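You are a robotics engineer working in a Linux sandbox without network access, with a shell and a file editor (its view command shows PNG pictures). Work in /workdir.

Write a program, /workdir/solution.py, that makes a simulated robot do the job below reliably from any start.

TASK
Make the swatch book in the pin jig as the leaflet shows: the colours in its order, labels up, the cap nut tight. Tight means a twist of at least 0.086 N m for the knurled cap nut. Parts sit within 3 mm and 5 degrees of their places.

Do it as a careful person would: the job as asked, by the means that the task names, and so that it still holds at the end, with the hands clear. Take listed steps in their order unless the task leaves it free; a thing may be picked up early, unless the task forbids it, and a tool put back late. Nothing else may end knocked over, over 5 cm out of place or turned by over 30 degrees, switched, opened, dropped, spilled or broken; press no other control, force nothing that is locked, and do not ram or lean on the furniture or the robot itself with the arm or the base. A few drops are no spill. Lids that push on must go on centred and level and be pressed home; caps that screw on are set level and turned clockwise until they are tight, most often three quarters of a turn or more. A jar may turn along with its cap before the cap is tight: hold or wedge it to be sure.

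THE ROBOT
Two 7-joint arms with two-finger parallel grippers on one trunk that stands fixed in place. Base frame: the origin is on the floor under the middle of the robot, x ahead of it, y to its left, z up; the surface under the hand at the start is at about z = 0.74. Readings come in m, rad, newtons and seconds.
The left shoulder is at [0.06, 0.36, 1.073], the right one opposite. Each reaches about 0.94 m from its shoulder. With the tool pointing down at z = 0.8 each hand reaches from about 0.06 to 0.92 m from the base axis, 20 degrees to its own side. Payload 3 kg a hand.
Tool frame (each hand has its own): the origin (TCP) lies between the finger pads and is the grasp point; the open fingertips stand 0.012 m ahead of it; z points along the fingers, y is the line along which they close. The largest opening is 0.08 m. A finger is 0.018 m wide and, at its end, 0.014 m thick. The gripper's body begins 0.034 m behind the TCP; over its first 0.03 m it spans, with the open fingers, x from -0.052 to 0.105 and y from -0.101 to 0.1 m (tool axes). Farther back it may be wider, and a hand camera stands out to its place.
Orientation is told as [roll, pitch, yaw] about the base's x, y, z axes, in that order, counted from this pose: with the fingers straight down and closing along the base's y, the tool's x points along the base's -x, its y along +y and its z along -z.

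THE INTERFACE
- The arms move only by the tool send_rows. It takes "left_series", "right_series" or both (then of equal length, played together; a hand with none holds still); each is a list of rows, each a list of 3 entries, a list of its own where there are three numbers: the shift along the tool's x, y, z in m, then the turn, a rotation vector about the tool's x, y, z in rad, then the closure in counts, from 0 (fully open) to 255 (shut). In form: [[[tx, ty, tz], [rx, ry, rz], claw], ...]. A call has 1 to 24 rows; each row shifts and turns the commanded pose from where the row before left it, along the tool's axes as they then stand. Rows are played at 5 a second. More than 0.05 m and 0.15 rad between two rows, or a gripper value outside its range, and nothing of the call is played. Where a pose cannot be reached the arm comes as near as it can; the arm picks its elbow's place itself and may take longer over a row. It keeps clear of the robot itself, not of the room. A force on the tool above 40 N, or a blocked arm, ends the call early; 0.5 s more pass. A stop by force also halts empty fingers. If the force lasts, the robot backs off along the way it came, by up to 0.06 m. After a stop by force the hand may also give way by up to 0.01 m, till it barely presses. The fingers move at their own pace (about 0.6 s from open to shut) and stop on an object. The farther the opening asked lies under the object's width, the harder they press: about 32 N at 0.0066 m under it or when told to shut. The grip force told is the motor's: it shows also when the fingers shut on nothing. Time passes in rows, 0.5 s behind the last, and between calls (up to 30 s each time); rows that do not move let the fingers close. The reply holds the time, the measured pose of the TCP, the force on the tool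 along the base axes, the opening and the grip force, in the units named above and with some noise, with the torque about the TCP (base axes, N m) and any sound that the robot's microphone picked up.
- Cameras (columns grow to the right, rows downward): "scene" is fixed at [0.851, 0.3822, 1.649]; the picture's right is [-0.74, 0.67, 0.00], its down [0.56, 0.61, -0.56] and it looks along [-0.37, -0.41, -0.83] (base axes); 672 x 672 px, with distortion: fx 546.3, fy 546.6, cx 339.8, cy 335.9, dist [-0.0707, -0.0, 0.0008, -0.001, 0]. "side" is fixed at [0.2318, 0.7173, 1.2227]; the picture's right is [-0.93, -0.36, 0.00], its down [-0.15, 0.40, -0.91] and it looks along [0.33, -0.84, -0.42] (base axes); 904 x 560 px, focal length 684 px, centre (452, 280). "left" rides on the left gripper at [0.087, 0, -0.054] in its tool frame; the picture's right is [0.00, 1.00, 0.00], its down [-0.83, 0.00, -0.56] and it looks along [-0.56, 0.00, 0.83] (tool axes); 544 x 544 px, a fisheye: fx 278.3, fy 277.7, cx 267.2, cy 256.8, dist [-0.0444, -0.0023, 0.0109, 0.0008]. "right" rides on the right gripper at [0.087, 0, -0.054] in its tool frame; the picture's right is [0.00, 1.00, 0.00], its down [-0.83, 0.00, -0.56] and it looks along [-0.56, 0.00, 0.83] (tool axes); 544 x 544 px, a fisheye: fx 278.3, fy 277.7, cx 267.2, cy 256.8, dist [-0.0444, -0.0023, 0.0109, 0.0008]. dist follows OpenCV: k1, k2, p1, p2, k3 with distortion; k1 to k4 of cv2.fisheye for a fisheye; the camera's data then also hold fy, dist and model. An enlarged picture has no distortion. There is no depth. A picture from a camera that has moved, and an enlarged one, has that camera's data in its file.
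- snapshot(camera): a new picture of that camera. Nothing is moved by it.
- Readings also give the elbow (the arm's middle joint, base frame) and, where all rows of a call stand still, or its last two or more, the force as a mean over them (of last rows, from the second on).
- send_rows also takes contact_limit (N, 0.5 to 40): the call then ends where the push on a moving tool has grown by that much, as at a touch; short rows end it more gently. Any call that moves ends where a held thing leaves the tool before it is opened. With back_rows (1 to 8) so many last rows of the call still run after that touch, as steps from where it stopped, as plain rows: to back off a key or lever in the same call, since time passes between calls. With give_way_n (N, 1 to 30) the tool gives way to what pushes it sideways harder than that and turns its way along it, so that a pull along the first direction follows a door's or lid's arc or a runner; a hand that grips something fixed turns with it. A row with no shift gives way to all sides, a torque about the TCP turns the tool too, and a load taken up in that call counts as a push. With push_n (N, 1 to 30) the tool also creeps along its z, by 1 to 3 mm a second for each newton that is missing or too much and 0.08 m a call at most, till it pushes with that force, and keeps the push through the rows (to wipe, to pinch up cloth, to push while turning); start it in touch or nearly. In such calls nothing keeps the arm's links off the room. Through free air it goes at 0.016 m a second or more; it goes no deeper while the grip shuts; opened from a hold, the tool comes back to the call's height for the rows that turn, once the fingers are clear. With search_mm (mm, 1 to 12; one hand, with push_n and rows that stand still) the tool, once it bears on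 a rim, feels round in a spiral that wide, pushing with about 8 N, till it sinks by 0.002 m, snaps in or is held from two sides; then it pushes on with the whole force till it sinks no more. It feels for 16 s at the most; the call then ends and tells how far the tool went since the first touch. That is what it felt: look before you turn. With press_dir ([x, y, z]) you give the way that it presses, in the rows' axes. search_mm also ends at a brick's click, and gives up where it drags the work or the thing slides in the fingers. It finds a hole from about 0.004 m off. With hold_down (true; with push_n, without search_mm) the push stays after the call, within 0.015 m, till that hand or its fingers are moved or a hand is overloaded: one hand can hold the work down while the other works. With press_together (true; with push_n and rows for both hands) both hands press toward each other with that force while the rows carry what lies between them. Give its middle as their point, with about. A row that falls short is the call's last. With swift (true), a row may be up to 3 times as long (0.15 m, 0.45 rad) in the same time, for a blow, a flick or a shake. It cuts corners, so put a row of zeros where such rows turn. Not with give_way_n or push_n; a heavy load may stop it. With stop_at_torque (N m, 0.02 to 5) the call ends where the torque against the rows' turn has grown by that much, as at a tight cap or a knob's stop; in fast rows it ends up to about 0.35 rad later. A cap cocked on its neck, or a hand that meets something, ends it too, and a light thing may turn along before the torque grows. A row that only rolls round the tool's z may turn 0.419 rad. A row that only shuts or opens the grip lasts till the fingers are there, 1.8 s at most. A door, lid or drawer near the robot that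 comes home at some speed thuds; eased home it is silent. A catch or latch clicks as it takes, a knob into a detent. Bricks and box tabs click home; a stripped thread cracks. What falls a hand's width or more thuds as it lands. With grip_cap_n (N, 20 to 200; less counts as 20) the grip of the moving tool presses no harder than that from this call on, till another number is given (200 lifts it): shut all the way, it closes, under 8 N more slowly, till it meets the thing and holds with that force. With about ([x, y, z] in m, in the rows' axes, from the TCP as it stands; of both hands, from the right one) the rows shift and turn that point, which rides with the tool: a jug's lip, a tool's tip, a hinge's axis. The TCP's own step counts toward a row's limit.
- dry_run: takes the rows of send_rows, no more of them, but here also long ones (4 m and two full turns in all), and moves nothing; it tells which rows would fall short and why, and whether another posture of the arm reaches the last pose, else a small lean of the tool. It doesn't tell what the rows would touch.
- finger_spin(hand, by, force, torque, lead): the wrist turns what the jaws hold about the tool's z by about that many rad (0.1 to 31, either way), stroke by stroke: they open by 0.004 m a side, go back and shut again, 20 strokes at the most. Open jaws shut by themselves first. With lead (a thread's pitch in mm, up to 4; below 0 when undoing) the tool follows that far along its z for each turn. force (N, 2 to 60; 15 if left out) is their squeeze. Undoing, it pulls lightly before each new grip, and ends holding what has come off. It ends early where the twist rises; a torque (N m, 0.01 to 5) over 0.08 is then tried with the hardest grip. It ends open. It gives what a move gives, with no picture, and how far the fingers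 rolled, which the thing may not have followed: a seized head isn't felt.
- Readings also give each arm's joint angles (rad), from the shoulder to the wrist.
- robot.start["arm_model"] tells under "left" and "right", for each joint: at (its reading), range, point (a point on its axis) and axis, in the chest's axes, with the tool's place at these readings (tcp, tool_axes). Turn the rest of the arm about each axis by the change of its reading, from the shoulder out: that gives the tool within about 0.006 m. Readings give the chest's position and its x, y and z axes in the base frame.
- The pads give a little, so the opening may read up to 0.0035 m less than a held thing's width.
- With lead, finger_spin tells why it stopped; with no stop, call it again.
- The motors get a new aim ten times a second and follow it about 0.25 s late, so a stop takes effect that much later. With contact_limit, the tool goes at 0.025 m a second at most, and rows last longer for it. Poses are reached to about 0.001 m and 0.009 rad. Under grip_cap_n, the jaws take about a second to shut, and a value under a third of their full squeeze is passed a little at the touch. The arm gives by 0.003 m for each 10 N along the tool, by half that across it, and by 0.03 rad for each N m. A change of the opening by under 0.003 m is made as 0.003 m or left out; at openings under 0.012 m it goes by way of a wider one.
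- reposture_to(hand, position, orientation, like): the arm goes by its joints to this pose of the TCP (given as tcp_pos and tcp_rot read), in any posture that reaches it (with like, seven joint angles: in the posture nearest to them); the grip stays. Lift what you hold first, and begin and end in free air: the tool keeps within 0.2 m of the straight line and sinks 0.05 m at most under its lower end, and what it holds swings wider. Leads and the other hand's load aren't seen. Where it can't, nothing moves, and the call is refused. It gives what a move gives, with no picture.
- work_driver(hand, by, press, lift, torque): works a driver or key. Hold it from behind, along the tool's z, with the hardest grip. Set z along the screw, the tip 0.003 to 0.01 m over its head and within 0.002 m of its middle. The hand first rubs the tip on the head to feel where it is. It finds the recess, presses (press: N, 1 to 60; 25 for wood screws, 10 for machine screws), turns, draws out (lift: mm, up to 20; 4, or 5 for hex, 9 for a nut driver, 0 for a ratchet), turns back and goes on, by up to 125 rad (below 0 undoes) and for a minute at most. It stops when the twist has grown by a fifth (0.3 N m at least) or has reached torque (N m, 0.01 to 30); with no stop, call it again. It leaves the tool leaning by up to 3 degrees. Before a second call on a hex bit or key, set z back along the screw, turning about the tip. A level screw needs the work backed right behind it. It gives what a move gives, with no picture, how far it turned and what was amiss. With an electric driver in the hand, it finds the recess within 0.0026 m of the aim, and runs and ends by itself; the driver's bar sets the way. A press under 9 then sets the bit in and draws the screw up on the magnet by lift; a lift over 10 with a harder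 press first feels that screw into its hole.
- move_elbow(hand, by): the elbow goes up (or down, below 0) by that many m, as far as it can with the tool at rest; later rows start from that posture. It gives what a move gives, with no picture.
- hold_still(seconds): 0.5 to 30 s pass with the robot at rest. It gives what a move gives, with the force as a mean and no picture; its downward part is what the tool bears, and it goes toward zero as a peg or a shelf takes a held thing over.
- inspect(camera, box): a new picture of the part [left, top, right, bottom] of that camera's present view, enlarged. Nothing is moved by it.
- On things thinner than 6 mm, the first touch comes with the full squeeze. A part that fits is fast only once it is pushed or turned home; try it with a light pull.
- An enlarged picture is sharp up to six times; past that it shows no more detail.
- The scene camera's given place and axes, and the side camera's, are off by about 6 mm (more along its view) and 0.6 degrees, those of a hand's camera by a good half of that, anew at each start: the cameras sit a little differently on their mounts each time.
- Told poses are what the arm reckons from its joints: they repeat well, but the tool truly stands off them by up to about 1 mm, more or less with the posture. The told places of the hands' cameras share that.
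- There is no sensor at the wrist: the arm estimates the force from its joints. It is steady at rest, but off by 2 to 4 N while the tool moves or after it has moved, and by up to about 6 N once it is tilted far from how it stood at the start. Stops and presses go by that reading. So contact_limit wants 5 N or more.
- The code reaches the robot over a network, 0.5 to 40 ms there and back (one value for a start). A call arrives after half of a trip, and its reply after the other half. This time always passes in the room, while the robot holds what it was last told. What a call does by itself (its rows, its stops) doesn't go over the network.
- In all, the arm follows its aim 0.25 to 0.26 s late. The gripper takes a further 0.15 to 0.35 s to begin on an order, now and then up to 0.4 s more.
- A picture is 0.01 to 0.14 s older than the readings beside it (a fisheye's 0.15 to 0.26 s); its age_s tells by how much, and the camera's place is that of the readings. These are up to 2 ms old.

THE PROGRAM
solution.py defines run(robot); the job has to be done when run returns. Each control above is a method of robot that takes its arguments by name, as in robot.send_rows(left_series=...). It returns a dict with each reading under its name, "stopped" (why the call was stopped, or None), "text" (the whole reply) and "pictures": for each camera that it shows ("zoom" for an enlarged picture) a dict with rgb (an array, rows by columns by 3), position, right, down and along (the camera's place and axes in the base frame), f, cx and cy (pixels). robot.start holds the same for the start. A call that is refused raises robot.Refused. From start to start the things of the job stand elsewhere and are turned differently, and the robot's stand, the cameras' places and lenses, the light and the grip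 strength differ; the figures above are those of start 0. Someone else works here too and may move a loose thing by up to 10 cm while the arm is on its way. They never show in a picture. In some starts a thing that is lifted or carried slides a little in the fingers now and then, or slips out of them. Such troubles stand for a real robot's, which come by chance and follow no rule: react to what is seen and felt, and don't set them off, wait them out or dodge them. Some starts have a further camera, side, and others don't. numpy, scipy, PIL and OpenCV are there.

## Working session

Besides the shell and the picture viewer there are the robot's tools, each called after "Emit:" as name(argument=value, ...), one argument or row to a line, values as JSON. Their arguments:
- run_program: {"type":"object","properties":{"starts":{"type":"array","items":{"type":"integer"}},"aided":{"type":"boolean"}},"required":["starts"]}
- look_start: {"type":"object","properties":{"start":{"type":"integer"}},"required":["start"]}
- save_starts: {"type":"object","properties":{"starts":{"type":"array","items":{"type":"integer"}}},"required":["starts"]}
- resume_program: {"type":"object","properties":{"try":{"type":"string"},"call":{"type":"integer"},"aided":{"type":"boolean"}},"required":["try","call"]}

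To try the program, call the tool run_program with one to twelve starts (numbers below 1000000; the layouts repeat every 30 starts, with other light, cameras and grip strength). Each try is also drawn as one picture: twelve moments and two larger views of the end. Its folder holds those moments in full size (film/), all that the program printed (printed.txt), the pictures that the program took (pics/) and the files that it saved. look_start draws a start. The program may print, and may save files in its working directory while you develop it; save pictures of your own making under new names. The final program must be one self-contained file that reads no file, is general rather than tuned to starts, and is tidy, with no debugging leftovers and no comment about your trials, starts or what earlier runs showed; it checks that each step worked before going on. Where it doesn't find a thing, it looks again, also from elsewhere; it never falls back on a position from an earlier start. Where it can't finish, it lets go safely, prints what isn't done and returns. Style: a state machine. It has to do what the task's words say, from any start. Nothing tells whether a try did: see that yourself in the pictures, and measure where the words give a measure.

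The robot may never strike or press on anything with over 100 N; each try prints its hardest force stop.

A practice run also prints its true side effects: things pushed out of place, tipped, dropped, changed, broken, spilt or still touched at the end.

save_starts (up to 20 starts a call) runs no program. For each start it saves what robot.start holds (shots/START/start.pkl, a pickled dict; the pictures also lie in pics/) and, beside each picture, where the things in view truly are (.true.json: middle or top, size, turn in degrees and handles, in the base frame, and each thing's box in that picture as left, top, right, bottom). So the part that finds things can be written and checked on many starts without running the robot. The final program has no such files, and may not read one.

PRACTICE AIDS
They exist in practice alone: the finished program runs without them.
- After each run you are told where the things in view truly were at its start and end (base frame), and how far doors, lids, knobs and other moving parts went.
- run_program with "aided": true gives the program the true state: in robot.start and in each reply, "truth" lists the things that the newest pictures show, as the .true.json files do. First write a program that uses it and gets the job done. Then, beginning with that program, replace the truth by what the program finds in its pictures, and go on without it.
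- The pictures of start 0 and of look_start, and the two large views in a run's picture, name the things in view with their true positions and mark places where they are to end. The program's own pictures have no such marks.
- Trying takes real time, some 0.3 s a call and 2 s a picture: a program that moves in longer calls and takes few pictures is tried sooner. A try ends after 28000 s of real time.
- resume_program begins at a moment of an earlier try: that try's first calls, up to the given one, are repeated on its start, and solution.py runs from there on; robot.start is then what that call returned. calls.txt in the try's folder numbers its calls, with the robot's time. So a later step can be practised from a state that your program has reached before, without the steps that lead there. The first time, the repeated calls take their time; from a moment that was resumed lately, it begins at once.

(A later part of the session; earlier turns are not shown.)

```bash
cd /workdir && cat src/c_find.py
```

```text
# ---------------------------------------------------------------- finding things

def find_jig(view):
    """The jig's plate in a wide view; its post's end is taken to be the one away from the robot."""
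    guesses = match_rectangles(view, PLATE, lambda seen: likeness(seen, PLATE_BLUE),
                               BENCH_Z + PLATE_THICKNESS, view.hand_pose[:2, 3], 0.5, 3, 0.003)
    fits = [fit_outline(view, PLATE, guess, PLATE_BLUE, (0.02, 0.02, 0.003, 0.005, 0.005, 0.1), (8, 5, 3))
            for guess in guesses]
    return max((fit for fit in fits if fit.support > 0.6), key=lambda fit: fit.support, default=None)


def calibrate(views, jig):
    """The camera's true place in the hand and the jig's pose, from several views of its plate."""
    fits = [fit_outline(view, PLATE, jig, PLATE_BLUE, (0.02, 0.02, 0.01, 0.01, 0.01, 0.05), (30, 20, 10, 5, 3))
            for view in views]
    if min(fit.support for fit in fits) < 0.55:
        return None
    traces = [trace_edges(view, PLATE, fit.pose, fit.colour, 3) for view, fit in zip(views, fits)]

    def misses(x):
        return np.concatenate([edges.misses(jig @ nudge(x[6:]), edges.view.pose @ nudge(x[:6]))
                               for edges in traces])

    spreads = (0.004, 0.004, 0.008, 0.006, 0.006, 0.006, 0.03, 0.03, 0.0001, 0.0001, 0.0001, 0.1)
    x = minimise(misses, minimise(misses, np.zeros(12), spreads, 5.0), spreads, 1.0)
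    if np.median(np.abs(misses(x))) > 1.0:
        return None
    return inverse(views[0].hand_pose) @ views[0].pose @ nudge(x[:6]), jig @ nudge(x[6:])


def find_leaflet(view, jig):
    """The sheet that leans behind the jig; its x points up the page, its y to the page's left."""
    lean = pose_at(pitch=-LEAFLET_SLOPE) @ pose_at((LEAFLET_HEIGHT / 2, 0.0, 0.0))
    paper = (likeness(view.colour, PAPER) * view.open).astype(np.float32)
    inside = LEAFLET.within[::2]
    outside = (2 * LEAFLET.points - LEAFLET.within)[::2]
    feet = grid(jig[0, 3] + np.arange(0.1, 0.3, 0.006), jig[1, 3] + np.arange(-0.15, 0.15, 0.008), BENCH_Z)
    feet = feet.reshape(-1, 1, 3)
    guesses = []
    for yaw in np.radians(np.arange(-18, 19, 3)):
        turned = pose_at(yaw=yaw) @ lean
        score = np.mean(look_up(paper, view.project(feet + transform(turned, inside)))
                        - look_up(paper, view.project(feet + transform(turned, outside))), axis=1)
        guesses.append((score.max(), shifted(turned, feet[score.argmax(), 0])))
    guess = max(guesses, key=lambda scored: scored[0])[1]
    fit = fit_outline(view, LEAFLET, guess, PAPER, (0.01, 0.02, 0.01, 0.05, 0.03, 0.03), (8, 5, 3))
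    return fit if fit.support > 0.6 else None


def read_order(view, leaflet):
    """The swatches in the order of the leaflet's steps, which stand six to a row from the third on."""
    colours = []
    for step in range(2, 2 + len(SWATCHES)):
        row, column = divmod(step, 6)
        x, y = LEAFLET_HEIGHT * (0.272 - 0.29 * row), LEAFLET_WIDTH * (0.388 - 0.1595 * column)
        patch = grid(x + np.linspace(-0.002, 0.002, 3), y + np.linspace(-0.005, 0.005, 7))
        colours.append(view.median(transform(leaflet.pose, patch)))
    if any(colour is None for colour in colours):
        return None
    printed = np.array(colours) - leaflet.colour + SWATCHES["white"]
    gaps = np.stack([colour_gap(printed, colour, 0.3) for colour in SWATCHES.values()], axis=1)
    steps, swatches = linear_sum_assignment(gaps)
    return [list(SWATCHES)[index] for index in swatches] if gaps[steps, swatches].max() < 4.0 else None


def circle(radius, centre=(0.0, 0.0, 0.0), count=16):
    angles = np.arange(count) * 2 * np.pi / count
    return centre + radius * np.stack([np.cos(angles), np.sin(angles), np.zeros(count)], axis=1)


def brassiness(seen):
    """From 0 to 1: brass is much yellower than the bench, in light as in shade."""
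    yellow = np.clip((seen[..., 2] - WOOD[2] - 0.12) / 0.2, 0.0, 1.0)
    return yellow * (np.abs(seen[..., 1] - BRASS[1]) < 0.2)


def post_evidence(view, pose):
    """How much of a brass post stands where this pose of the back cover puts it."""
    axis = np.linspace((HOLE_X, 0.0, 0.008), (HOLE_X, 0.0, POST_HEIGHT), 12)
    colours, seen = view.sample(transform(pose, axis[:, None] + circle(0.002, count=6)))
    return float(np.mean(np.max(brassiness(colours) * seen, axis=1)))


def hole_evidence(view, pose, colour):
    """How clearly a spot unlike the board, ringed by the board's colour, lies at the hole's place."""
    centres = grid(HOLE_X + np.linspace(-0.002, 0.002, 5), np.linspace(-0.001, 0.001, 3)).reshape(-1, 1, 3)
    spot, seen = view.sample(transform(pose, circle(0.001, centres)))
    ring, _ = view.sample(transform(pose, circle(0.0075, centres)))
    rim = np.median(ring, axis=1, keepdims=True)
    contrast = np.linalg.norm(spot - rim, axis=2).mean(axis=1)
    unrest = np.linalg.norm(ring - rim, axis=2).max(axis=1)
    return float(np.max((contrast - unrest) * likeness(rim[:, 0], colour) * seen.all(axis=1)))


def label_contrast(view, pose):
    """How much brighter the label's corner is than the board at both sides of it, or None."""
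    across = np.linspace(-0.018, -0.008, 11)
    label, seen = view.sample(transform(pose, grid(np.linspace(-0.055, -0.044, 12), across)))
    beside = [view.median(transform(pose, grid([x], across))) for x in (-0.0595, -0.039)]
    if not seen.all() or any(colour is None for colour in beside):
        return None
    return np.percentile(label[..., 0], 70) - np.mean(beside, axis=0)[0]


def name_of(view, fit):
    """Which board this is; white in shade looks grey, but its label does not stand out."""
    around, seen = view.sample(transform(fit.pose, BOARD.points + 0.016 * BOARD.normals))
    wood = around[seen & (colour_gap(around, WOOD, 1.0) < 1.5), 0]
    colour = fit.colour - (np.percentile(wood, 75) if len(wood) > 10 else 0.0, 0.0, 0.0)
    fit.rel = colour#DEV
    name = min([*SWATCHES, TITLE], key=lambda name: colour_gap(colour, COLOURS[name]))
    contrast = label_contrast(view, fit.pose)
    if name in ("grey", "white") and contrast is not None:
        return "grey" if contrast > 0.27 else "white"
    return name


def fit_board(view, guess, colour):
    """The name and fit of a loose board, with x toward its hole or post; None if neither shows."""
    fit = fit_outline(view, BOARD, guess, colour, (0.01, 0.01, 0.008, 0.08, 0.08, 0.1), (10, 6, 4, 3))
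    if fit.support < 0.4:
        return None, fit
    poses = (fit.pose, fit.pose @ pose_at(yaw=np.pi))
    face, seen = view.sample(transform(fit.pose, grid(np.linspace(-0.03, 0.03, 13), np.linspace(-0.015, 0.015, 7))))
    plain_black = colour_gap(fit.colour, BLACK) < 2.5 and np.mean(seen & (colour_gap(face, fit.colour) > 2.5)) < 0.2
    posts = [post_evidence(view, pose) * plain_black for pose in poses]
    holes = [hole_evidence(view, pose, fit.colour) for pose in poses]
    fit.evidence = np.round(posts + holes, 2)#DEV
    if max(posts) > 0.4 and max(holes) < 0.25:
        fit.pose = poses[int(np.argmax(posts))]
        return BACK, fit
    fit.pose = poses[int(np.argmax(holes))]
    return (name_of(view, fit) if max(holes) > 0.08 else None), fit


def board_guesses(view, colour, centre, extent, fallen):
    """Poses at which a board of this colour may lie: level on a rack, or anyhow if it has fallen."""
    heights = (RACK_HEIGHT, 0.0, 0.033, 0.052) if fallen else (RACK_HEIGHT,)
    level = [guess for height in heights
             for guess in match_rectangles(view, BOARD, lambda seen: likeness(seen, colour),
                                           BENCH_Z + height + BOARD_THICKNESS, centre, extent, 4 if fallen else 12)]
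    changes = [pose_at((along, 0.0, 0.0)) for along in (0.0, -0.014, 0.014)]
    if fallen:
        changes += [pose_at(pitch=0.35), pose_at(pitch=-0.35), *(pose_at(roll=roll) for roll in (0.5, -0.5, 1.1, -1.1))]
    return [guess @ change for change in changes for guess in level]


def find_boards(view, names, centre, extent, earlier, fallen=False):
    """The best fit for each of the named parts that shows round this place; earlier fits serve as guesses too."""
    found = {}
    for wanted in names:
        guesses = [earlier[wanted].pose] if wanted in earlier else []
        for guess in guesses + board_guesses(view, COLOURS[wanted], centre, extent, fallen):
            name, fit = fit_board(view, guess, COLOURS[wanted])
            if name in names and (name not in found or fit.support > found[name].support):
                found[name] = fit
            if wanted in found and found[wanted].support > 0.9:
                break
    return found


def shows_label(view, pose):
    """Whether a close-up shows lettering in the label's corner of this board."""
    corner = grid(np.arange(-0.055, -0.044, 0.0002), np.arange(-0.018, -0.004, 0.0002))
    brightness = look_up(view.colour, view.project(transform(pose, corner)))[..., 0]
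    view.label = np.std(brightness - cv2.blur(brightness, (11, 11)))#DEV
    return np.std(brightness - cv2.blur(brightness, (11, 11))) > 0.08


def fit_held_board(view, expected, colour):
    """The board between the fingers, which may have slid or tipped; None if it does not show."""
    best = None
    for slide, tip in itertools.product((0.0, -0.008, 0.008), (0.0, -0.15, 0.15, -0.3, 0.3)):
        pivot = view.hand_pose @ pose_at((slide, 0.0, 0.0), pitch=tip)
        fit = fit_outline(view, BOARD, pivot @ expected, colour, (0.002, 0.002, 0.004, 0.03, 0.1, 0.05),
                          (24, 14, 8, 4, 3), pivot)
        if best is None or fit.support > best.support + 0.03:
            best = fit
        if best.support > 0.85:
            break
    return best if best.support > 0.55 else None


NUT_RIMS = np.vstack([circle(radius, (0.0, 0.0, z), 48) for radius, z in NUT_PROFILE])


def fit_nut(view, guess, spreads):
    """Moves the guess until the nut's silhouette covers the brass in a close-up."""
    rays, step = circle(1.0, count=48)[:, :2], np.zeros(6)
    middle = pose_at((0.0, 0.0, NUT_HEIGHT / 2))
    per_pixel = distance(guess, view.pose) / view.picture["f"]

    def placed(step):
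        return guess @ middle @ nudge(step) @ inverse(middle)

    def misses(step):
        extents = np.max(view.project(transform(placed(step), NUT_RIMS)) @ rays.T, axis=0)
        return np.max(edge @ rays.T - extents, axis=1) * per_pixel

    for scale in (0.002, 0.0007, 0.0003):
        lines = (view.project((placed(step) @ middle)[:3, 3])
                 + rays[:, None] * np.arange(0.0, 1.6 * NUT_RADIUS / per_pixel)[:, None])
        brass = np.clip((look_up(view.colour, lines)[..., 2] - WOOD[2] - 0.17) / 0.08, -1.0, 1.0)
        edge = lines[np.arange(len(rays)), np.argmax(np.cumsum(brass, axis=1), axis=1)]
        step = minimise(misses, step, spreads, scale)
    return Fit(placed(step), float(np.mean(np.abs(misses(step)) < 0.0005)), BRASS)


def shows_bore(view, pose):
    """Whether a close-up shows a dark hole where this pose of the nut puts its dome."""
    rings = transform(pose, [circle(radius, (0.0, 0.0, NUT_HEIGHT - 0.001)) for radius in (0.0015, 0.006)])
    bore, face = look_up(view.colour, view.project(rings))[..., 0]
    view.bore = np.percentile(face, 20) - np.median(bore)#DEV
    return np.percentile(face, 20) - np.median(bore) > 0.3


def find_nuts(view, centre, extent, z):
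    """Places round the centre where a lone brass spot of the nut's size shows, the clearest first."""
    offsets = np.arange(-extent, extent, 0.001)
    points = grid(centre[0] + offsets, centre[1] + offsets, z)
    colours, seen = view.sample(points)
    brass = (brassiness(colours) * seen).astype(np.float32)
    radius = 0.001 * np.hypot(*np.mgrid[-20:21, -20:21])
    disc, ring = radius <= NUT_RADIUS, (radius > NUT_RADIUS + 0.005) & (radius <= 0.02)
    score = cv2.filter2D(brass, -1, disc / disc.sum() - 3.0 * ring / ring.sum())
    places = []
    while len(places) < 6 and score.max() > 0.35:
        peak = points[np.unravel_index(np.argmax(score), score.shape)]
        near = np.linalg.norm(points - peak, axis=2) < NUT_RADIUS + 0.006
        spot = near & (brass > 0.4)
        # Printed yellow is greener than brass.
        if colours[spot, 1].mean() > BRASS[1] / 2:
            places.append(points[spot].mean(axis=0))
        score[near] = 0.0
    return places


def bench_limits(view, jig, side, boards):
    """How far beside the jig (side 1: left, -1: right) other things stand, and the bench ends."""
    outward = np.arange(0.1, 0.6, 0.002)
    along = jig[0, 3] + np.arange(-0.19, 0.09, 0.002)
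    colours, seen = view.sample(grid(along, jig[1, 3] + side * outward, BENCH_Z))
    gap = colour_gap(colours, WOOD, 1.0)
    end = max(outward[np.mean(seen & (gap < 1.5), axis=0) > 0.2], default=outward[-1])
    taken = max((np.max(side * (transform(fit.pose, BOARD.points)[:, 1] - jig[1, 3])) for fit in boards),
                default=0.0)
    foreign = np.uint8(seen & (gap > 2.5) & (colours[..., 0] > -0.5) & (brassiness(colours) < 0.3))
    foreign = cv2.morphologyEx(foreign, cv2.MORPH_OPEN, np.ones((4, 4))).any(axis=0)
    standing = min(outward[foreign & (outward > taken + 0.04) & (outward < end - 0.04)], default=np.inf)
    # A thing that stands up shows a little farther out than it is.
    return standing - 0.02, end
```

```bash
cd /workdir && cat src/d_arms.py src/e_room.py
```

```text
# ---------------------------------------------------------------- arms

class Setback(Exception):
    """A step did not work out, but may be tried again."""


class Arms:
    """Moves the hands.  A hand's pose is the identity with the fingers down, closing along y."""

    TO_TOOL = np.array([-1.0, 1.0, -1.0])
    FULL_OPENING, WRIST_HEIGHT = 0.08, 0.207

    def __init__(self, robot):
        self.robot = robot
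        self.reading = robot.start
        self.model = robot.start["arm_model"]
        self.chest = np.array(robot.start["chest position"])
        self.aim = {hand: self.pose(hand) for hand in HANDS}
        self.jaws = {hand: self.FULL_OPENING for hand in HANDS}
        self.mount = {hand: inverse(self.pose(hand)) @ camera_pose(robot.start["pictures"][hand])
                      for hand in HANDS}
        self.balance = {hand: None for hand in HANDS}

    def pose(self, hand):
        return pose_at(self.reading[hand + "_tcp_pos"], *self.reading[hand + "_tcp_rot"][::-1])

    def opening(self, hand):
        return self.reading[hand + "_gripper_width"]

    def holds(self, hand, width):
        return (max(width - 0.0035, 0.0008) < self.opening(hand) < width + 0.002
                and self.reading[hand + "_grip_force"] > 3.0)

    def view(self, hand):
        picture = self.robot.snapshot(camera=hand)["pictures"][hand]
        return View(picture, self.pose(hand), self.opening(hand), self.mount[hand], self.balance[hand])

    def close_up(self, hand, view, point):
        """Enlarges the part of the hand's present view that lies round this point."""
        middle = np.clip(view.project(point), 50, np.array(view.open.shape[::-1]) - 50)
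        box = [round(value) for value in (*(middle - 50), *(middle + 50))]
        return CloseUp(self.robot.inspect(camera=hand, box=box)["pictures"]["zoom"], view)

    def shoulder(self, hand):
        return self.chest + self.model[hand]["point"][0]

    def reach_to_spare(self, hand, pose):
        """How much farther from the shoulder the wrist could go than this pose needs."""
        arm = transform(pose, (0.0, 0.0, self.WRIST_HEIGHT)) - self.shoulder(hand)
        along = arm @ pose[:3, 2]
        return 0.712 - np.hypot(along, np.sqrt(arm @ arm - along ** 2) - 0.088)

    def leaning_to_reach(self, hand, pose):
        poses = [pose @ pose_at(pitch=lean) for lean in LEANS]
        return next((pose for pose in poses if self.reach_to_spare(hand, pose) > 0.012), poses[-1])

    def wrist_turn(self, hand, pose):
        """About how far this pose turns the last joint from the middle of its range."""
        return (yaw_of(pose) - self._middle_yaw(hand, pose) + np.pi) % (2 * np.pi) - np.pi

    def _middle_yaw(self, hand, pose):
        arm = pose[:3, 3] - self.shoulder(hand)
        model = self.model[hand]
        return np.arctan2(arm[1], arm[0]) + np.sign(model["axis"][-1][2]) * np.mean(model["range"][-1])

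    def _between(self, hand, start, end, stride):
        """Poses from start to end, turning the way round that the wrist allows."""
        yaws = [self._middle_yaw(hand, pose) + self.wrist_turn(hand, pose) for pose in (start, end)]
        leans = [pose_at(yaw=-yaw) @ pose for yaw, pose in zip(yaws, (start, end))]
        lean = turn_between(*leans)
        turn = abs(yaws[1] - yaws[0]) + np.linalg.norm(lean)
        count = int(np.ceil(max(distance(start, end) / stride, turn / 0.14) - 1e-6))
        for share in np.linspace(0.0, 1.0, count + 1)[1:]:
            pose = (pose_at(yaw=yaws[0] + share * (yaws[1] - yaws[0])) @ leans[0]
                    @ nudge([0, 0, 0, *(share * lean)]))
            pose[:3, 3] = start[:3, 3] + share * (end[:3, 3] - start[:3, 3])
            yield pose

    def _row(self, hand, start, end):
        shift = transform(inverse(start), end[:3, 3])
        closure = round(255 * (1.0 - self.jaws[hand] / self.FULL_OPENING))
        return [(shift * self.TO_TOOL).tolist(), (turn_between(start, end) * self.TO_TOOL).tolist(), closure]

    def move(self, hand, *goals, stride=0.035, rest=2, **options):
        """Goes through the goals and rests there; tells whether the hand arrived."""
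        poses = [self.aim[hand]]
        for goal in goals:
            poses += self._between(hand, poses[-1], goal, stride)
        poses += [poses[-1]] * rest
        for first in range(0, len(poses) - 1, 24):
            part = poses[first:first + 25]
            rows = [self._row(hand, start, end) for start, end in zip(part, part[1:])]
            self.reading = self.robot.send_rows(**{hand + "_series": rows}, **options)
            if not self._follow(hand, part[-1]):
                return False
        return True

    def _follow(self, hand, goal):
        """Keeps track of the commanded pose, which the rows count from."""
        pose = self.pose(hand)
        turn = turn_between(goal, pose)
        arrived = (not self.reading["stopped"] and distance(goal, pose) < 0.004
                   and np.linalg.norm(turn) < 0.04)
        drift = np.r_[transform(inverse(goal), pose[:3, 3]), turn]
        self.aim[hand] = goal @ nudge(0.25 * drift) if arrived else pose
        if self.reading["stopped"]:
            self.aim[OTHER[hand]] = self.pose(OTHER[hand])
        return arrived

    def go(self, hand, *goals, **options):
        if self.move(hand, *goals, **options):
            return
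        if "left the tool" in (self.reading["stopped"] or ""):
            raise Setback("it slipped out of the fingers")
        nearly = not self.reading["stopped"] and distance(self.pose(hand), goals[-1]) < 0.015
        if not (nearly and self.move(hand, goals[-1])):
            raise Setback(f"the {hand} hand did not get to where it was sent")

    def settle(self, hand, goal, tolerance=0.00035):
        """Works the hand toward the goal, for the joints stop a little short or beyond."""
        for _ in range(6):
            pose = self.pose(hand)
            miss = goal[:3, 3] - pose[:3, 3]
            if np.linalg.norm(miss[:2]) < tolerance:
                return
            self.move(hand, shifted(self.aim[hand], 0.6 * miss), rest=1)

    def raise_elbow(self, hand):
        """Brings the elbow back over the arm if it has swung out, where it could meet the room."""
        forward = transform(self.pose(hand), (0.0, 0.0, self.WRIST_HEIGHT)) - self.shoulder(hand)
        sideways = np.cross(forward, (0.0, 0.0, 1.0)) / np.linalg.norm(forward[:2])
        if abs((self.reading[hand + "_elbow"] - self.shoulder(hand)) @ sideways) > 0.05:
            with suppress(self.robot.Refused):
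                self.reading = self.robot.move_elbow(hand=hand, by=0.3)
                self.aim[hand] = self.pose(hand)

    def is_wound_up(self, hand):
        """Whether the upper arm or the forearm has turned far round its own length."""
        return np.abs(self.reading[hand + "_joint angles"])[[2, 4]].max() > 1.4

    def unwind(self, hand):
        self.reading = self.robot.reposture_to(
            hand=hand, position=self.reading[hand + "_tcp_pos"], orientation=self.reading[hand + "_tcp_rot"],
            like=self.robot.start[hand + "_joint angles"])
        self.aim[hand] = self.pose(hand)

    def pressing_down(self, hand, force):
        """The options that make a move press straight down."""
        return {"push_n": force, "press_dir": (-self.aim[hand][2, :3] * self.TO_TOOL).tolist()}

    def set_jaws(self, hand, opening, **options):
        self.jaws[hand] = opening
        self.move(hand, rest=3, **options)

    def spin(self, hand, by, torque, pitch):
        """Turns what is between the fingers clockwise; tells whether the twist rose to the torque."""
        self.reading = self.robot.finger_spin(hand=hand, by=by, force=15, torque=torque, lead=1000 * pitch)
        self.aim[hand], self.jaws[hand] = self.pose(hand), self.opening(hand)
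        why = self.reading["stopped"] or ""
        if "nothing" in why:
            raise Setback("the fingers lost it")
        return "twist" in why


# ---------------------------------------------------------------- the room

class Boxes:
    """Boxes, each given as a pose and its two ends along each of that pose's axes."""

    def __init__(self, boxes):
        self.axes = np.hstack([pose[:3, :3] for pose, *_ in boxes])
        origins = np.array([pose[:3, 3] @ pose[:3, :3] for pose, *_ in boxes])
        self.low, self.high = np.sort([box[1:] for box in boxes]).transpose(2, 0, 1) + origins
        self.corners = np.array([transform(pose, list(itertools.product(*ends))) for pose, *ends in boxes])

    def _beyond(self, clouds):
        """For each cloud of points, box and axis: how far the whole cloud lies beyond a face."""
        local = (clouds.reshape(-1, 3) @ self.axes).reshape(*clouds.shape[:2], -1, 3)
        return np.maximum(self.low - local.max(axis=1), local.min(axis=1) - self.high)

    def gap(self, others, pose):
        """The least gap to the other boxes, which are given in the frame of this pose."""
        there = self._beyond(transform(pose, others.corners)).max(axis=2)
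        back = others._beyond(transform(inverse(pose), self.corners)).max(axis=2)
        return float(np.maximum(there, back.T).min())

    def nearest(self, points):
        return float(self._beyond(points[:, None]).max(axis=2).min())

    def height(self, points):
        """The highest top of a level box at each of these places."""
        inside = self._beyond(points[:, None])[..., :2].max(axis=2) < 0.0
        return np.where(inside, self.corners[..., 2].max(axis=1), BENCH_Z).max(axis=1)


@lru_cache(maxsize=None)
def hand_boxes(closed, opening):
    """The hand's body, camera and wrist, and the room that its fingers close through."""
    spans = [((-0.023, 0.023), (-0.101, 0.101), (0.034, 0.1)),
             ((-0.035, 0.052), (-0.101, 0.101), (0.054, 0.1)),
             ((-0.11, 0.0), (-0.035, 0.035), (0.048, 0.1)),
             ((-0.065, 0.065), (-0.065, 0.065), (0.1, 0.3))]
    spans += [((-0.009, 0.009), (side * closed / 2, side * (opening / 2 + thickness)), heights)
              for side in (-1, 1) for thickness, heights in ((0.014, (-FINGERTIP, 0.005)), (0.028, (0.005, 0.034)))]
    return Boxes([(np.eye(4), *span) for span in spans])


def block(pose, length, width, x=0.0, y=0.0, top=0.0):
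    """A box that reaches from this top down into the bench."""
    return pose, (x - length / 2, x + length / 2), (y - width / 2, y + width / 2), (-0.2, top)


def jig_boxes(jig, layers):
    """The jig's pins, and as much of the book as there is."""
    boxes = [block(jig, BOARD_LENGTH, BOARD_WIDTH, top=BED_HEIGHT + layers * BOARD_THICKNESS)]
    for side in (-1, 1):
        boxes += [block(jig, 0.008, 0.008, -PIN_X, side * PIN_Y, TALL_PIN_HEIGHT),
                  block(jig, 0.008, 0.008, PIN_X, side * PIN_Y, SHORT_PIN_HEIGHT),
                  block(jig, 0.008, 0.008, side * END_PIN_X, 0.0, SHORT_PIN_HEIGHT)]
    if layers:
        boxes.append(block(jig, 0.006, 0.006, HOLE_X, 0.0, BED_HEIGHT + BOARD_THICKNESS + POST_HEIGHT))
    return boxes


class Room:
    """What is round a part: tall things, things that must not be touched, and ledges that fingertips may rest on."""

    UNDERSIDE = grid(np.linspace(-0.061, 0.061, 26), np.linspace(-0.025, 0.025, 11), -BOARD_THICKNESS).reshape(-1, 3)

    def __init__(self, tall, things, ledges):
        ledges = [block(pose_at((0.0, 0.0, BENCH_Z)), 4.0, 4.0), *ledges]
        self.tall, self.ground = Boxes(tall), Boxes([*things, *ledges])
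        self.obstacles = Boxes([*tall, *things, *((raised(pose, -0.006), *ends) for pose, *ends in ledges)])

    def clearance(self, pose, closed, opening):
        """The least gap round a hand; only its fingers may go lower than the racks."""
        hand = hand_boxes(closed, opening)
        return min(transform(pose, hand.corners[:4])[..., 2].min() - RACK_TOP, self.obstacles.gap(hand, pose))

    def resting(self, pose):
        """How a board comes to lie that is let down from this pose."""
        level, points = at_height(levelled(pose), 0.0), transform(pose, self.UNDERSIDE)
        heights = self.ground.height(points)
        heights[heights > points[:, 2] + 0.005] = BENCH_Z
        places = np.c_[transform(inverse(level), points)[:, :2], np.ones(len(points))]
        along, across, z = linprog((0.0, 0.0, 1.0), -places, -heights, bounds=(None, None)).x
        return level @ pose_at((0.0, 0.0, z + BOARD_THICKNESS), 0.0, -np.arctan(along), np.arctan(across))

    def stops(self, pose):
        """Whether a board in this pose has run into something."""
        points = transform(pose, self.UNDERSIDE * (0.96, 0.9, 1.0))
        step_up = np.max(self.ground.height(points) - points[:, 2])
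        return step_up > 0.002 + 0.005 * tilt_of(pose) or self.tall.nearest(points) < 0.01


# ---------------------------------------------------------------- planning

@dataclass
class Plan:
    """A hand's pose in the part's frame, its opening, and how awkward that is.

    A grip tells the width that the fingers close on, a shove the way that they then go.
    """
    hand: str
    pose: np.ndarray
    opening: float
    cost: float
    width: float = 0.0
    way: np.ndarray = None
    on_top: bool = False


class Planner:
    """Finds ways to take hold of one part."""

    def __init__(self, arms, jig, room, part, seat):
        self.arms, self.jig, self.room, self.part, self.seat = arms, jig, room, part, seat

    def can_reach(self, hand, pose):
        across = SIDE[hand] * (self.jig[1, 3] - pose[1, 3])
        return (across < 0.1 and self.arms.reach_to_spare(hand, pose) > 0.005
                and abs(self.arms.wrist_turn(hand, pose)) < 2.85)

    def holding(self, hand, held, place):
        """The hand's pose that has the part at this place; the round nut may face any way."""
        if self.part != NUT:
            return place @ inverse(held)
        poses = [place @ pose_at(yaw=yaw_of(held) + turn) @ inverse(held) for turn in (0.0, np.pi / 2)]
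        return next((pose for pose in poses if self.can_reach(hand, pose)), poses[0])

    def tightness(self, hand, pose, closed, opening):
        """The cost of going out and down to this pose, infinite where the room or the reach does not do."""
        above, room = raised(pose, LOOK_HEIGHT), 0.005
        if not (self.can_reach(hand, pose) and self.can_reach(hand, above)):
            return np.inf
        for stop in (pose, above, (above + inward(above, self.jig)) / 2):
            room = min(room, self.room.clearance(stop, closed, opening))
            if room < (-0.003 if self.part in (BACK, NUT) else 0.0015):
                return np.inf
        return 500.0 * (0.005 - room) + 100.0 * max(0.0, 0.014 - self.arms.reach_to_spare(hand, pose))

    def fits_jig(self, hand, held):
        """Whether the part can be put in as it is held, with the fingers clear of the pins."""
        pose = self.holding(hand, held, self.seat)
        along = transform(inverse(self.jig) @ pose, (0.0, 0.0, -FINGERTIP / 2))[0]
        between_pins = abs(along) < 0.026 and tilt_of(pose) < 0.4 and abs(pose[2, 1]) < 0.08
        return self.can_reach(hand, pose) and (between_pins or self.part in (BACK, NUT))

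    def grip(self, pose, may_regrip):
        """The least awkward grip on the part where it lies, or None."""
        side, best = np.clip((pose[1, 3] - self.jig[1, 3] - 0.03) / 0.1, -1.0, 1.0), None
        plans = [Plan(hand, grip, opening_for(width), cost + 0.3 * (1.0 - side * SIDE[hand]), width)
                 for hand in HANDS for grip, width, cost in grips_on(self.part, round(pose[2, 1], 1))]
        for plan in sorted(plans, key=lambda plan: plan.cost):
            bound = best.cost if best else np.inf
            if plan.cost >= bound:
                break
            plan.cost += self.tightness(plan.hand, pose @ plan.pose, plan.width, plan.opening)
            if plan.cost < bound and not self.fits_jig(plan.hand, inverse(plan.pose)):
                plan.cost += 1.0 if may_regrip else np.inf
            if plan.cost < bound:
                best = plan
        return best

    def shove(self, pose, may_regrip):
        """The shortest shove that brings a board to where it is easy to grip, or None."""
        best = None
        for step in sorted(circle(0.008, count=8) @ levelled(pose)[:3, :3].T,
                           key=lambda step: step[1] * (pose[1, 3] - self.jig[1, 3]) - 0.08 * step[0]):
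            place, costs = self.room.resting(pose), [6.0, 6.0]
            for count in range(1, 17):
                place = shifted(place, step)
                off_bench = step[0] < -0.004 and place[0, 3] < self.jig[0, 3] + BENCH_FRONT + BOARD_LENGTH / 2
                if off_bench or self.room.stops(place) or best and 0.25 * count > best.cost:
                    break
                place = self.room.resting(place)
                grip = self.grip(place, may_regrip)
                costs.append(min(grip.cost, 5.0) if grip else 6.0)
                for plan in self.stances(pose, place) if grip else ():
                    plan.cost += 0.25 * count + 0.4 * np.mean(costs[-3:])
                    best = min(best or plan, plan, key=lambda plan: plan.cost)
            if best and best.cost < 3.5:
                break
        return best

    def stances(self, start, end):
        """The ways to shove a board from one pose to another: with the fingertips on it, or behind an edge."""
        way = (end - start)[:3, 3] * (1, 1, 0)
        back = -np.round(way @ levelled(start)[:3, :3] / np.linalg.norm(way))
        # On the bench a board clings as much as to the fingertips, and follows them only in part.
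        clinging = 3.0 * (transform(start, BOARD.points)[:, 2].min() < BENCH_Z + 0.006)
        spots = []
        for aside in (0.0, -0.008, 0.008, -0.015, 0.015):
            spots.append((transform(start, (0.0, aside, 0.003)), True, clinging + 20.0 * abs(aside)))
            if np.abs(back).sum() == 1:
                edge = back * (BOARD_LENGTH / 2, BOARD_WIDTH / 2, 0.0) + aside * back[[1, 0, 2]] - (0.0, 0.0, 0.003)
                spots.append((transform(start, edge) + levelled(start)[:3, :3] @ (back * (0.026, 0.013, 0.0)),
                              False, 100.0 * abs(aside)))
        for (spot, on_top, cost), hand, turn, lean in itertools.product(spots, HANDS, (-np.pi / 2, np.pi / 2),
                                                                        (0.0, -0.2, 0.3, 0.5)):
            opening = 0.05 if on_top and max(tilt_of(start), tilt_of(end)) < 0.03 else 0.016
            pose = pose_at(spot, yaw_of(start) + turn, lean) @ pose_at((0.0, 0.0, FINGERTIP + 0.01 * abs(lean)))
            cost += 8.0 * abs(lean) + 0.1 * abs(self.arms.wrist_turn(hand, pose))
            shift = (end - start)[:3, 3] if on_top else way
            cost += max(self.tightness(hand, shifted(pose, share * shift), opening, opening) for share in (0, 0.5, 1))
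            if cost < np.inf:
                yield Plan(hand, inverse(start) @ pose, opening, cost, way=way, on_top=on_top)


def inward(pose, jig):
    """The nearest pose over the free middle of the bench."""
    reach = pose[:2, 3] - jig[:2, 3]
    return shifted(pose, (*(np.clip(reach, (-0.3, -0.25), (0.05, 0.25)) - reach), 0.0))


def opening_for(width):
    return max(width + 0.014, 0.02)


@lru_cache(maxsize=None)
def grips_on(part, side_slope):
    """Hand poses, the widths that they close on, and their costs.

    The nut is taken by its rim, the back cover by its post, and a board across its long edges or,
    if it stands on one of them, by its faces.
    """
    if part == NUT:
        return [(pose_at((0.0, 0.0, 0.005 + 0.008 * abs(lean)), turn, lean) @ pose_at((0.0, 0.0, 0.0085)),
                 2 * NUT_RADIUS, 0.1 * abs(turn) + 3.0 * abs(lean))
                for turn in np.radians(np.arange(-180, 180, 15)) for lean in NUT_LEANS]
    if part == BACK:
        return [(pose_at((HOLE_X, 0.0, 0.03), turn, lean) @ pose_at((-0.002, 0.0, 0.0)),
                 2 * POST_RADIUS, 0.5 * abs(turn) + 3.0 * abs(lean))
                for turn in np.radians(np.arange(-90, 91, 15)) for lean in LEANS]
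    up, xs = np.sign(side_slope), np.clip(np.arange(-6, 7) * GRIP_X / 2, -0.053, 0.053)
    if abs(side_slope) > 0.65:
        return [(pose_at((x, up * (BOARD_WIDTH / 2 - 0.003), -BOARD_THICKNESS / 2), roll=up * (roll - np.pi / 2))
                 @ pose_at((0.0, 0.0, z), pitch=lean), BOARD_THICKNESS, 15.0 * abs(x) + 100.0 * z + 3.0 * (roll - lean))
                for x in xs for z in (0.0, 0.007) for lean in LEANS for roll in (0.0, 0.25, 0.5)]
    return [(pose_at(roll=-up * roll) @ pose_at((x, 0.0, z - roll * BOARD_WIDTH / 2), pitch=lean), BOARD_WIDTH,
             15.0 * abs(GRIP_X - x) + 100.0 * (z - 0.005) + 3.0 * abs(lean) + 2.0 * roll)
            for x in xs for z in (0.005, 0.007) for lean in (*LEANS, 0.1, 0.2)
            for roll in (0.0, 0.1, 0.2, 0.3) if roll <= abs(side_slope)]
```

```bash
cd /workdir && sed -n 1,290p src/f_job.py
```

```text
# ---------------------------------------------------------------- the job

class Job:
    """The state machine: each state is a method that returns the next state."""

    def __init__(self, robot):
        self.robot = robot
        self.arms = Arms(robot)
        self.todo = [BACK, *SWATCHES, TITLE, NUT]
        self.layers = 0
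        self.jigs = {}          # the jig's pose as each hand reckons it
        self.tall = {}          # boxes round the things that stand near the work
        self.sighted = {}       # the latest fit of each loose part
        self.rack_places = {}
        self.felt = []          # boxes where the fingertips met something unseen
        self.hand = "right"
        self.parked = set()
        self.plan = None
        self.held = None        # the part's pose in the hand
        self.labelled = set()   # the boards that have shown a label
        self.overturned = False
        self.origin = None      # where the part may be put down for a new grip
        self.setbacks = 0
        self.looks = 0

    def run(self):
        state = self.locate_jig
        while state is not None:
            try:
                state = state()
            except (Setback, self.robot.Refused) as trouble:
                print(f"{self.part}: {trouble}")
                self.setbacks += 1
                state = self.recover if self.setbacks <= MOST_SETBACKS else self.finish

    # ------------------------------------------------------------ what is known

    @property
    def part(self):
        return self.todo[0] if self.todo else NUT

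    @property
    def jig(self):
        return self.jigs[self.hand]

    @property
    def seat(self):
        """Where the part is to end; the nut's frame lies in its lower face."""
        if self.part == NUT:
            return self.jig @ pose_at((HOLE_X, 0.0, BED_HEIGHT + self.layers * BOARD_THICKNESS))
        return raised(self.jig, BED_HEIGHT + (self.layers + 1) * BOARD_THICKNESS)

    @property
    def thread_left(self):
        """How far the post stands out of the book."""
        return POST_HEIGHT - (self.layers - 1) * BOARD_THICKNESS

    @property
    def has_part(self):
        return self.arms.holds(self.hand, self.plan.width)

    @property
    def planner(self):
        boards = [block(levelled(fit.pose), BOARD_LENGTH, BOARD_WIDTH)
                  for name, fit in self.sighted.items() if name != self.part]
        rails = [block(place, RAIL_WIDTH, RAIL_PER_BOARD, side * RAIL_X, top=-BOARD_THICKNESS)
                 for place in self.rack_places.values() for side in (-1, 1)]
        plate, cover_rest = block(self.jig, PLATE_LENGTH, PLATE_WIDTH), block(self.jig, *COVER_REST)
        room = Room(self.tall.values(), [*boards, *jig_boxes(self.jig, self.layers)],
                    [plate, cover_rest, *rails, *self.felt])
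        return Planner(self.arms, self.jig, room, self.part, self.seat)

    def is_seated(self, fit, height=0.005):
        ends = np.array([(-HOLE_X, 0.0, 0.0), (HOLE_X, 0.0, 0.0)])
        miss = np.abs(transform(inverse(self.seat) @ fit.pose, ends) - ends).max(axis=0)
        return fit.support > 0.55 and miss[:2].max() < 0.0028 and miss[2] < height

    # ------------------------------------------------------------ moving

    def route(self, hand, goal):
        """Waypoints up, over the free middle of the bench, where the hand turns, and down."""
        start, over_pins = self.arms.aim[hand], self.jig[2, 3] + TALL_PIN_HEIGHT + FINGERTIP
        if np.linalg.norm(turn_between(start, goal)) < 0.2 and np.linalg.norm((goal - start)[:2, 3]) < 0.03:
            if min(start[2, 3], goal[2, 3]) > over_pins:
                return [goal]
        depth = 0.035 if self.held is None else 0.007 - self.held[2, 3] + abs(self.held[2, 1]) * BOARD_WIDTH / 2
        ends = [at_height(pose, max(pose[2, 3], over_pins + depth)) for pose in (start, goal)]
        return [ends[0], *(inward(end, self.jig) for end in ends), ends[1], goal]

    def park(self, hand):
        if hand not in self.parked:
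            x, y, z = self.jigs[hand][:3, 3]
            goal = pose_at((min(x - 0.08, 0.45), y + SIDE[hand] * 0.31, z + 0.26))
            self.arms.raise_elbow(hand)
            self.arms.go(hand, *self.route(hand, goal), stride=0.045, rest=0)
            self.parked.add(hand)

    def travel(self, hand, goal, **options):
        """Takes this hand to the goal, once the other is out of the way."""
        self.park(OTHER[hand])
        self.parked.discard(hand)
        self.hand = hand
        if self.held is None:
            self.arms.raise_elbow(hand)
        self.arms.go(hand, *self.route(hand, goal), **options)

    def rise(self, height):
        self.arms.go(self.hand, raised(self.arms.aim[self.hand], height), stride=0.008, rest=0)

    def let_go(self):
        self.arms.set_jaws(self.hand, self.plan.opening if self.plan else opening_for(BOARD_WIDTH))
        self.held = None
        self.rise(0.02)

    # ------------------------------------------------------------ looking

    def sight(self, view, parts, centre, extent):
        """Notes where the parts lie that show round the centre; tells whether the next one does."""
        if self.part == NUT:
            fits = (self.see_nut(view, pose, (0.005, 0.005, 0.0002)) for pose in self.nut_poses(view, centre, extent))
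            found = next(({NUT: fit} for fit in fits if fit), {})
        else:
            found = find_boards(view, parts, centre, extent, self.sighted)
            if self.setbacks and (self.part not in found or found[self.part].support < 0.8):
                fallen = find_boards(view, [self.part], centre, extent, self.sighted, fallen=True)
                found.update({name: fit for name, fit in fallen.items() if fit.support > 0.8})
        for name, fit in found.items():
            if name == self.part or name not in self.sighted or fit.support > 0.8:
                self.sighted[name] = fit
            if name != BACK and fit.support > 0.8 and abs(fit.pose[2, 3] - RACK_TOP) < 0.006:
                self.rack_places.setdefault(name, at_height(levelled(fit.pose), RACK_TOP))
        return self.part in found

    def nut_poses(self, view, centre, extent):
        """Where the nut may lie: on the bench or, once it has been carried, on the book, a rack or the jig."""
        room, levels = self.planner.room, (self.seat[2, 3], BENCH_Z + RACK_HEIGHT, self.jig[2, 3], BENCH_Z)
        for z in levels[-1:] if self.origin is None else levels:
            for place in find_nuts(view, centre, extent, z + NUT_HEIGHT / 2):
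                hidden = room.obstacles.nearest(np.linspace(place + (0.0, 0.0, 0.007), view.pose[:3, 3], 80)) < 0.001
                if not hidden and room.ground.height(place[None])[0] > z - 0.001:
                    yield pose_at((*place[:2], z))

    def see_nut(self, view, guess, spreads, tilt=0.01):
        """The nut's fit in a close-up of where it is guessed to be; None if it is not there."""
        close_up = self.arms.close_up(self.hand, view, transform(guess, (0.0, 0.0, NUT_HEIGHT / 2)))
        fit = fit_nut(close_up, guess, (*spreads, tilt, tilt, 0.001))
        self.robot._note(f"see_nut {_P(inverse(guess) @ fit.pose)} {fit.support:.2f}")#DEV
        return fit if fit.support > (0.5 if distance(guess, view.pose) < 0.25 else 0.15) else None

    def lies_overturned(self, view):
        """Whether the part is upside down: the nut shows its bore, or a board its label no longer."""
        pose = self.sighted[self.part].pose
        if self.part == NUT:
            return shows_bore(self.arms.close_up(self.hand, view, pose[:3, 3]), pose)
        if shows_label(self.arms.close_up(self.hand, view, transform(pose, (-0.05, -0.011, 0.0))), pose):
            self.labelled.add(self.part)
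            return False
        return self.part in self.labelled

    def survey(self, place):
        """Looks down on the bench from high over a place beside the jig."""
        hand = "left" if place[1] > 0 else "right"
        self.travel(hand, self.arms.leaning_to_reach(hand, pose_at(self.jigs[hand][:3, 3] + (*place, 0.22))))
        view = self.arms.view(hand)
        self.sight(view, self.todo[:-1], view.hand_pose[:2, 3], 0.28)
        return view

    def look_at_jig(self, hand):
        self.travel(hand, self.arms.leaning_to_reach(hand, self.jigs[hand] @ pose_at((GRIP_X, 0.0, 0.095))))
        view = self.arms.view(hand)
        fit = fit_outline(view, PLATE, self.jig, PLATE_BLUE, (0.003, 0.003, 0.001, 0.001, 0.001, 0.02), (8, 4, 3))
        if fit.support > 0.6:
            self.jigs[hand] = at_height(levelled(fit.pose), self.jig[2, 3])
        return view

    def see_held(self):
        """Finds anew how the part lies in the hand; tells the change."""
        if not self.has_part:
            raise Setback("it slipped out of the fingers")
        view = self.arms.view(self.hand)
        if self.part == NUT:
            fit = self.see_nut(view, view.hand_pose @ self.held, (0.001, 0.001, 0.004), tilt=0.15)
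        else:
            fit = fit_held_board(view, self.held, self.sighted[self.part].colour)
        if fit is None:
            raise Setback("it does not show between the fingers")
        before, self.held = self.held, inverse(view.hand_pose) @ fit.pose
        return inverse(before) @ self.held

    def nut_on_post(self):
        """The nut's pose if it sits level on the post, else None."""
        fit = self.see_nut(self.look_at_jig(self.hand), raised(self.seat, 0.003), (0.0005, 0.002, 0.005))
        if fit is None or np.linalg.norm((fit.pose - self.seat)[:2, 3]) > 0.003:
            return None
        return levelled(fit.pose) if -0.002 < (fit.pose - self.seat)[2, 3] < self.thread_left + 0.002 else None

    # ------------------------------------------------------------ states: getting to know the bench

    def locate_jig(self):
        for hand, shift in itertools.product(HANDS, ((0, 0, 0), (0.08, 0, 0.03), (-0.12, 0, 0), (0.04, 0, -0.03))):
            self.arms.go(hand, shifted(self.arms.aim[hand], shift))
            fit = find_jig(self.arms.view(hand))
            if fit is not None:
                self.jigs = dict.fromkeys(HANDS, at_height(levelled(fit.pose), BENCH_Z + PLATE_THICKNESS))
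                return self.calibrate_cameras
        raise Setback("the jig was not found")

    def calibrate_cameras(self):
        for hand in HANDS:
            side, views = SIDE[hand], []
            for yaw in (0.9 * side, -1.3 * side, 0.0):
                self.travel(hand, self.jigs[hand] @ pose_at((0.0, 0.0, 0.1 + 0.01 * self.setbacks), yaw, -0.1))
                views.append(self.arms.view(hand))
            result = calibrate(views, self.jig)
            if result is None:
                raise Setback(f"the {hand} camera's views of the jig do not agree")
            self.arms.mount[hand], self.jigs[hand] = result
            self.arms.balance[hand] = np.mean([view.balance for view in views], axis=0)
            self.look_at_jig(hand)
            standing, end = bench_limits(self.survey((-0.05, 0.25 * side)), self.jig, side, self.sighted.values())
            outward = pose_at((*self.jig[:2, 3], BENCH_Z), np.pi / 2 * side)
            self.tall[hand, "things"] = outward, (min(standing - 0.005, 1.0), 2.0), (-1.0, 1.0), (0.0, 1.0)
            self.tall[hand, "beyond"] = outward, (end, 2.0), (-1.0, 1.0), (0.22, 1.0)
        return self.read_leaflet

    def read_leaflet(self):
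        for x, y in ((0.05, -0.03), (0.02, 0.05), (0.08, -0.1)):
            self.travel("right", pose_at(self.jig[:3, 3] + (x, y, 0.34), pitch=-0.35))
            view = self.arms.view("right")
            leaflet = find_leaflet(view, self.jig)
            order = read_order(view, leaflet) if leaflet else None
            if order:
                self.tall["leaflet"] = block(leaflet.pose, LEAFLET_HEIGHT + 0.06, LEAFLET_WIDTH + 0.01, top=0.002)
                self.todo = [BACK, *order, TITLE, NUT]
                return self.next_part
        raise Setback("the leaflet could not be read")

    # ------------------------------------------------------------ states: fetching a part

    def next_part(self):
        self.setbacks = self.looks = 0
        self.origin, self.felt = None, []
        return self.approach if self.part in self.sighted else self.search

    def search(self):
        last = self.sighted.pop(self.part, None)
        near = LOOKOUTS[0] if last is None else last.pose[:2, 3] - self.jig[:2, 3]
        for place in sorted(LOOKOUTS, key=lambda place: np.linalg.norm(place - near)):
            self.survey(place)
            if self.part in self.sighted:
                return self.approach
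        raise Setback("it was not found")

    def make_plan(self):
        """Plans a grip on the part, or else a shove to where it can be gripped."""
        planner, fit = self.planner, self.sighted[self.part]
        is_board = self.part not in (BACK, NUT)
        resting = planner.room.resting(fit.pose) if is_board else levelled(fit.pose)
        if distance(resting, fit.pose) < 0.004 and tilt_of(inverse(resting) @ fit.pose) < 0.04:
            fit.pose = resting
        self.plan = planner.grip(fit.pose, self.origin is not None)
        if self.plan is None and is_board and tilt_of(fit.pose) < 0.7:
            self.plan = planner.shove(fit.pose, self.origin is not None)
        self.robot._note(f"plan {_P(inverse(self.jig) @ fit.pose)} " + (f"{self.plan.hand} {_P(self.plan.pose)} {self.plan.cost:.1f} {self.plan.way}" if self.plan else "NONE"))#DEV

    def approach(self):
        """Looks at the part from close above, until it lies where the hand expects it."""
        self.looks += 1
        if self.looks > MOST_LOOKS:
            raise Setback("it could not be brought within a grip")
        if self.part != NUT and self.is_seated(self.sighted[self.part], height=POST_HEIGHT):
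            if transform(inverse(self.seat) @ self.sighted[self.part].pose, (HOLE_X, 0.0, 0.0))[2] < self.thread_left:
                return self.check_board
        for hand in filter(self.arms.is_wound_up, HANDS):
            self.travel(hand, self.jig @ pose_at((-0.1, 0.0, 0.2)))
            self.arms.unwind(hand)
        self.make_plan()
        before = self.sighted[self.part].pose
        if self.plan is None:
            hand = "left" if before[1, 3] > self.jig[1, 3] else "right"
            self.travel(hand, inward(pose_at((*before[:2, 3], self.jig[2, 3] + 0.1)), self.jig))
        else:
            self.arms.jaws[self.plan.hand] = self.plan.opening
            self.travel(self.plan.hand, raised(before @ self.plan.pose, LOOK_HEIGHT))
        view = self.arms.view(self.hand)
        if not self.sight(view, [self.part], before[:2, 3], 0.18):
            return self.search
        if distance(before, self.sighted[self.part].pose) > 0.012:
```

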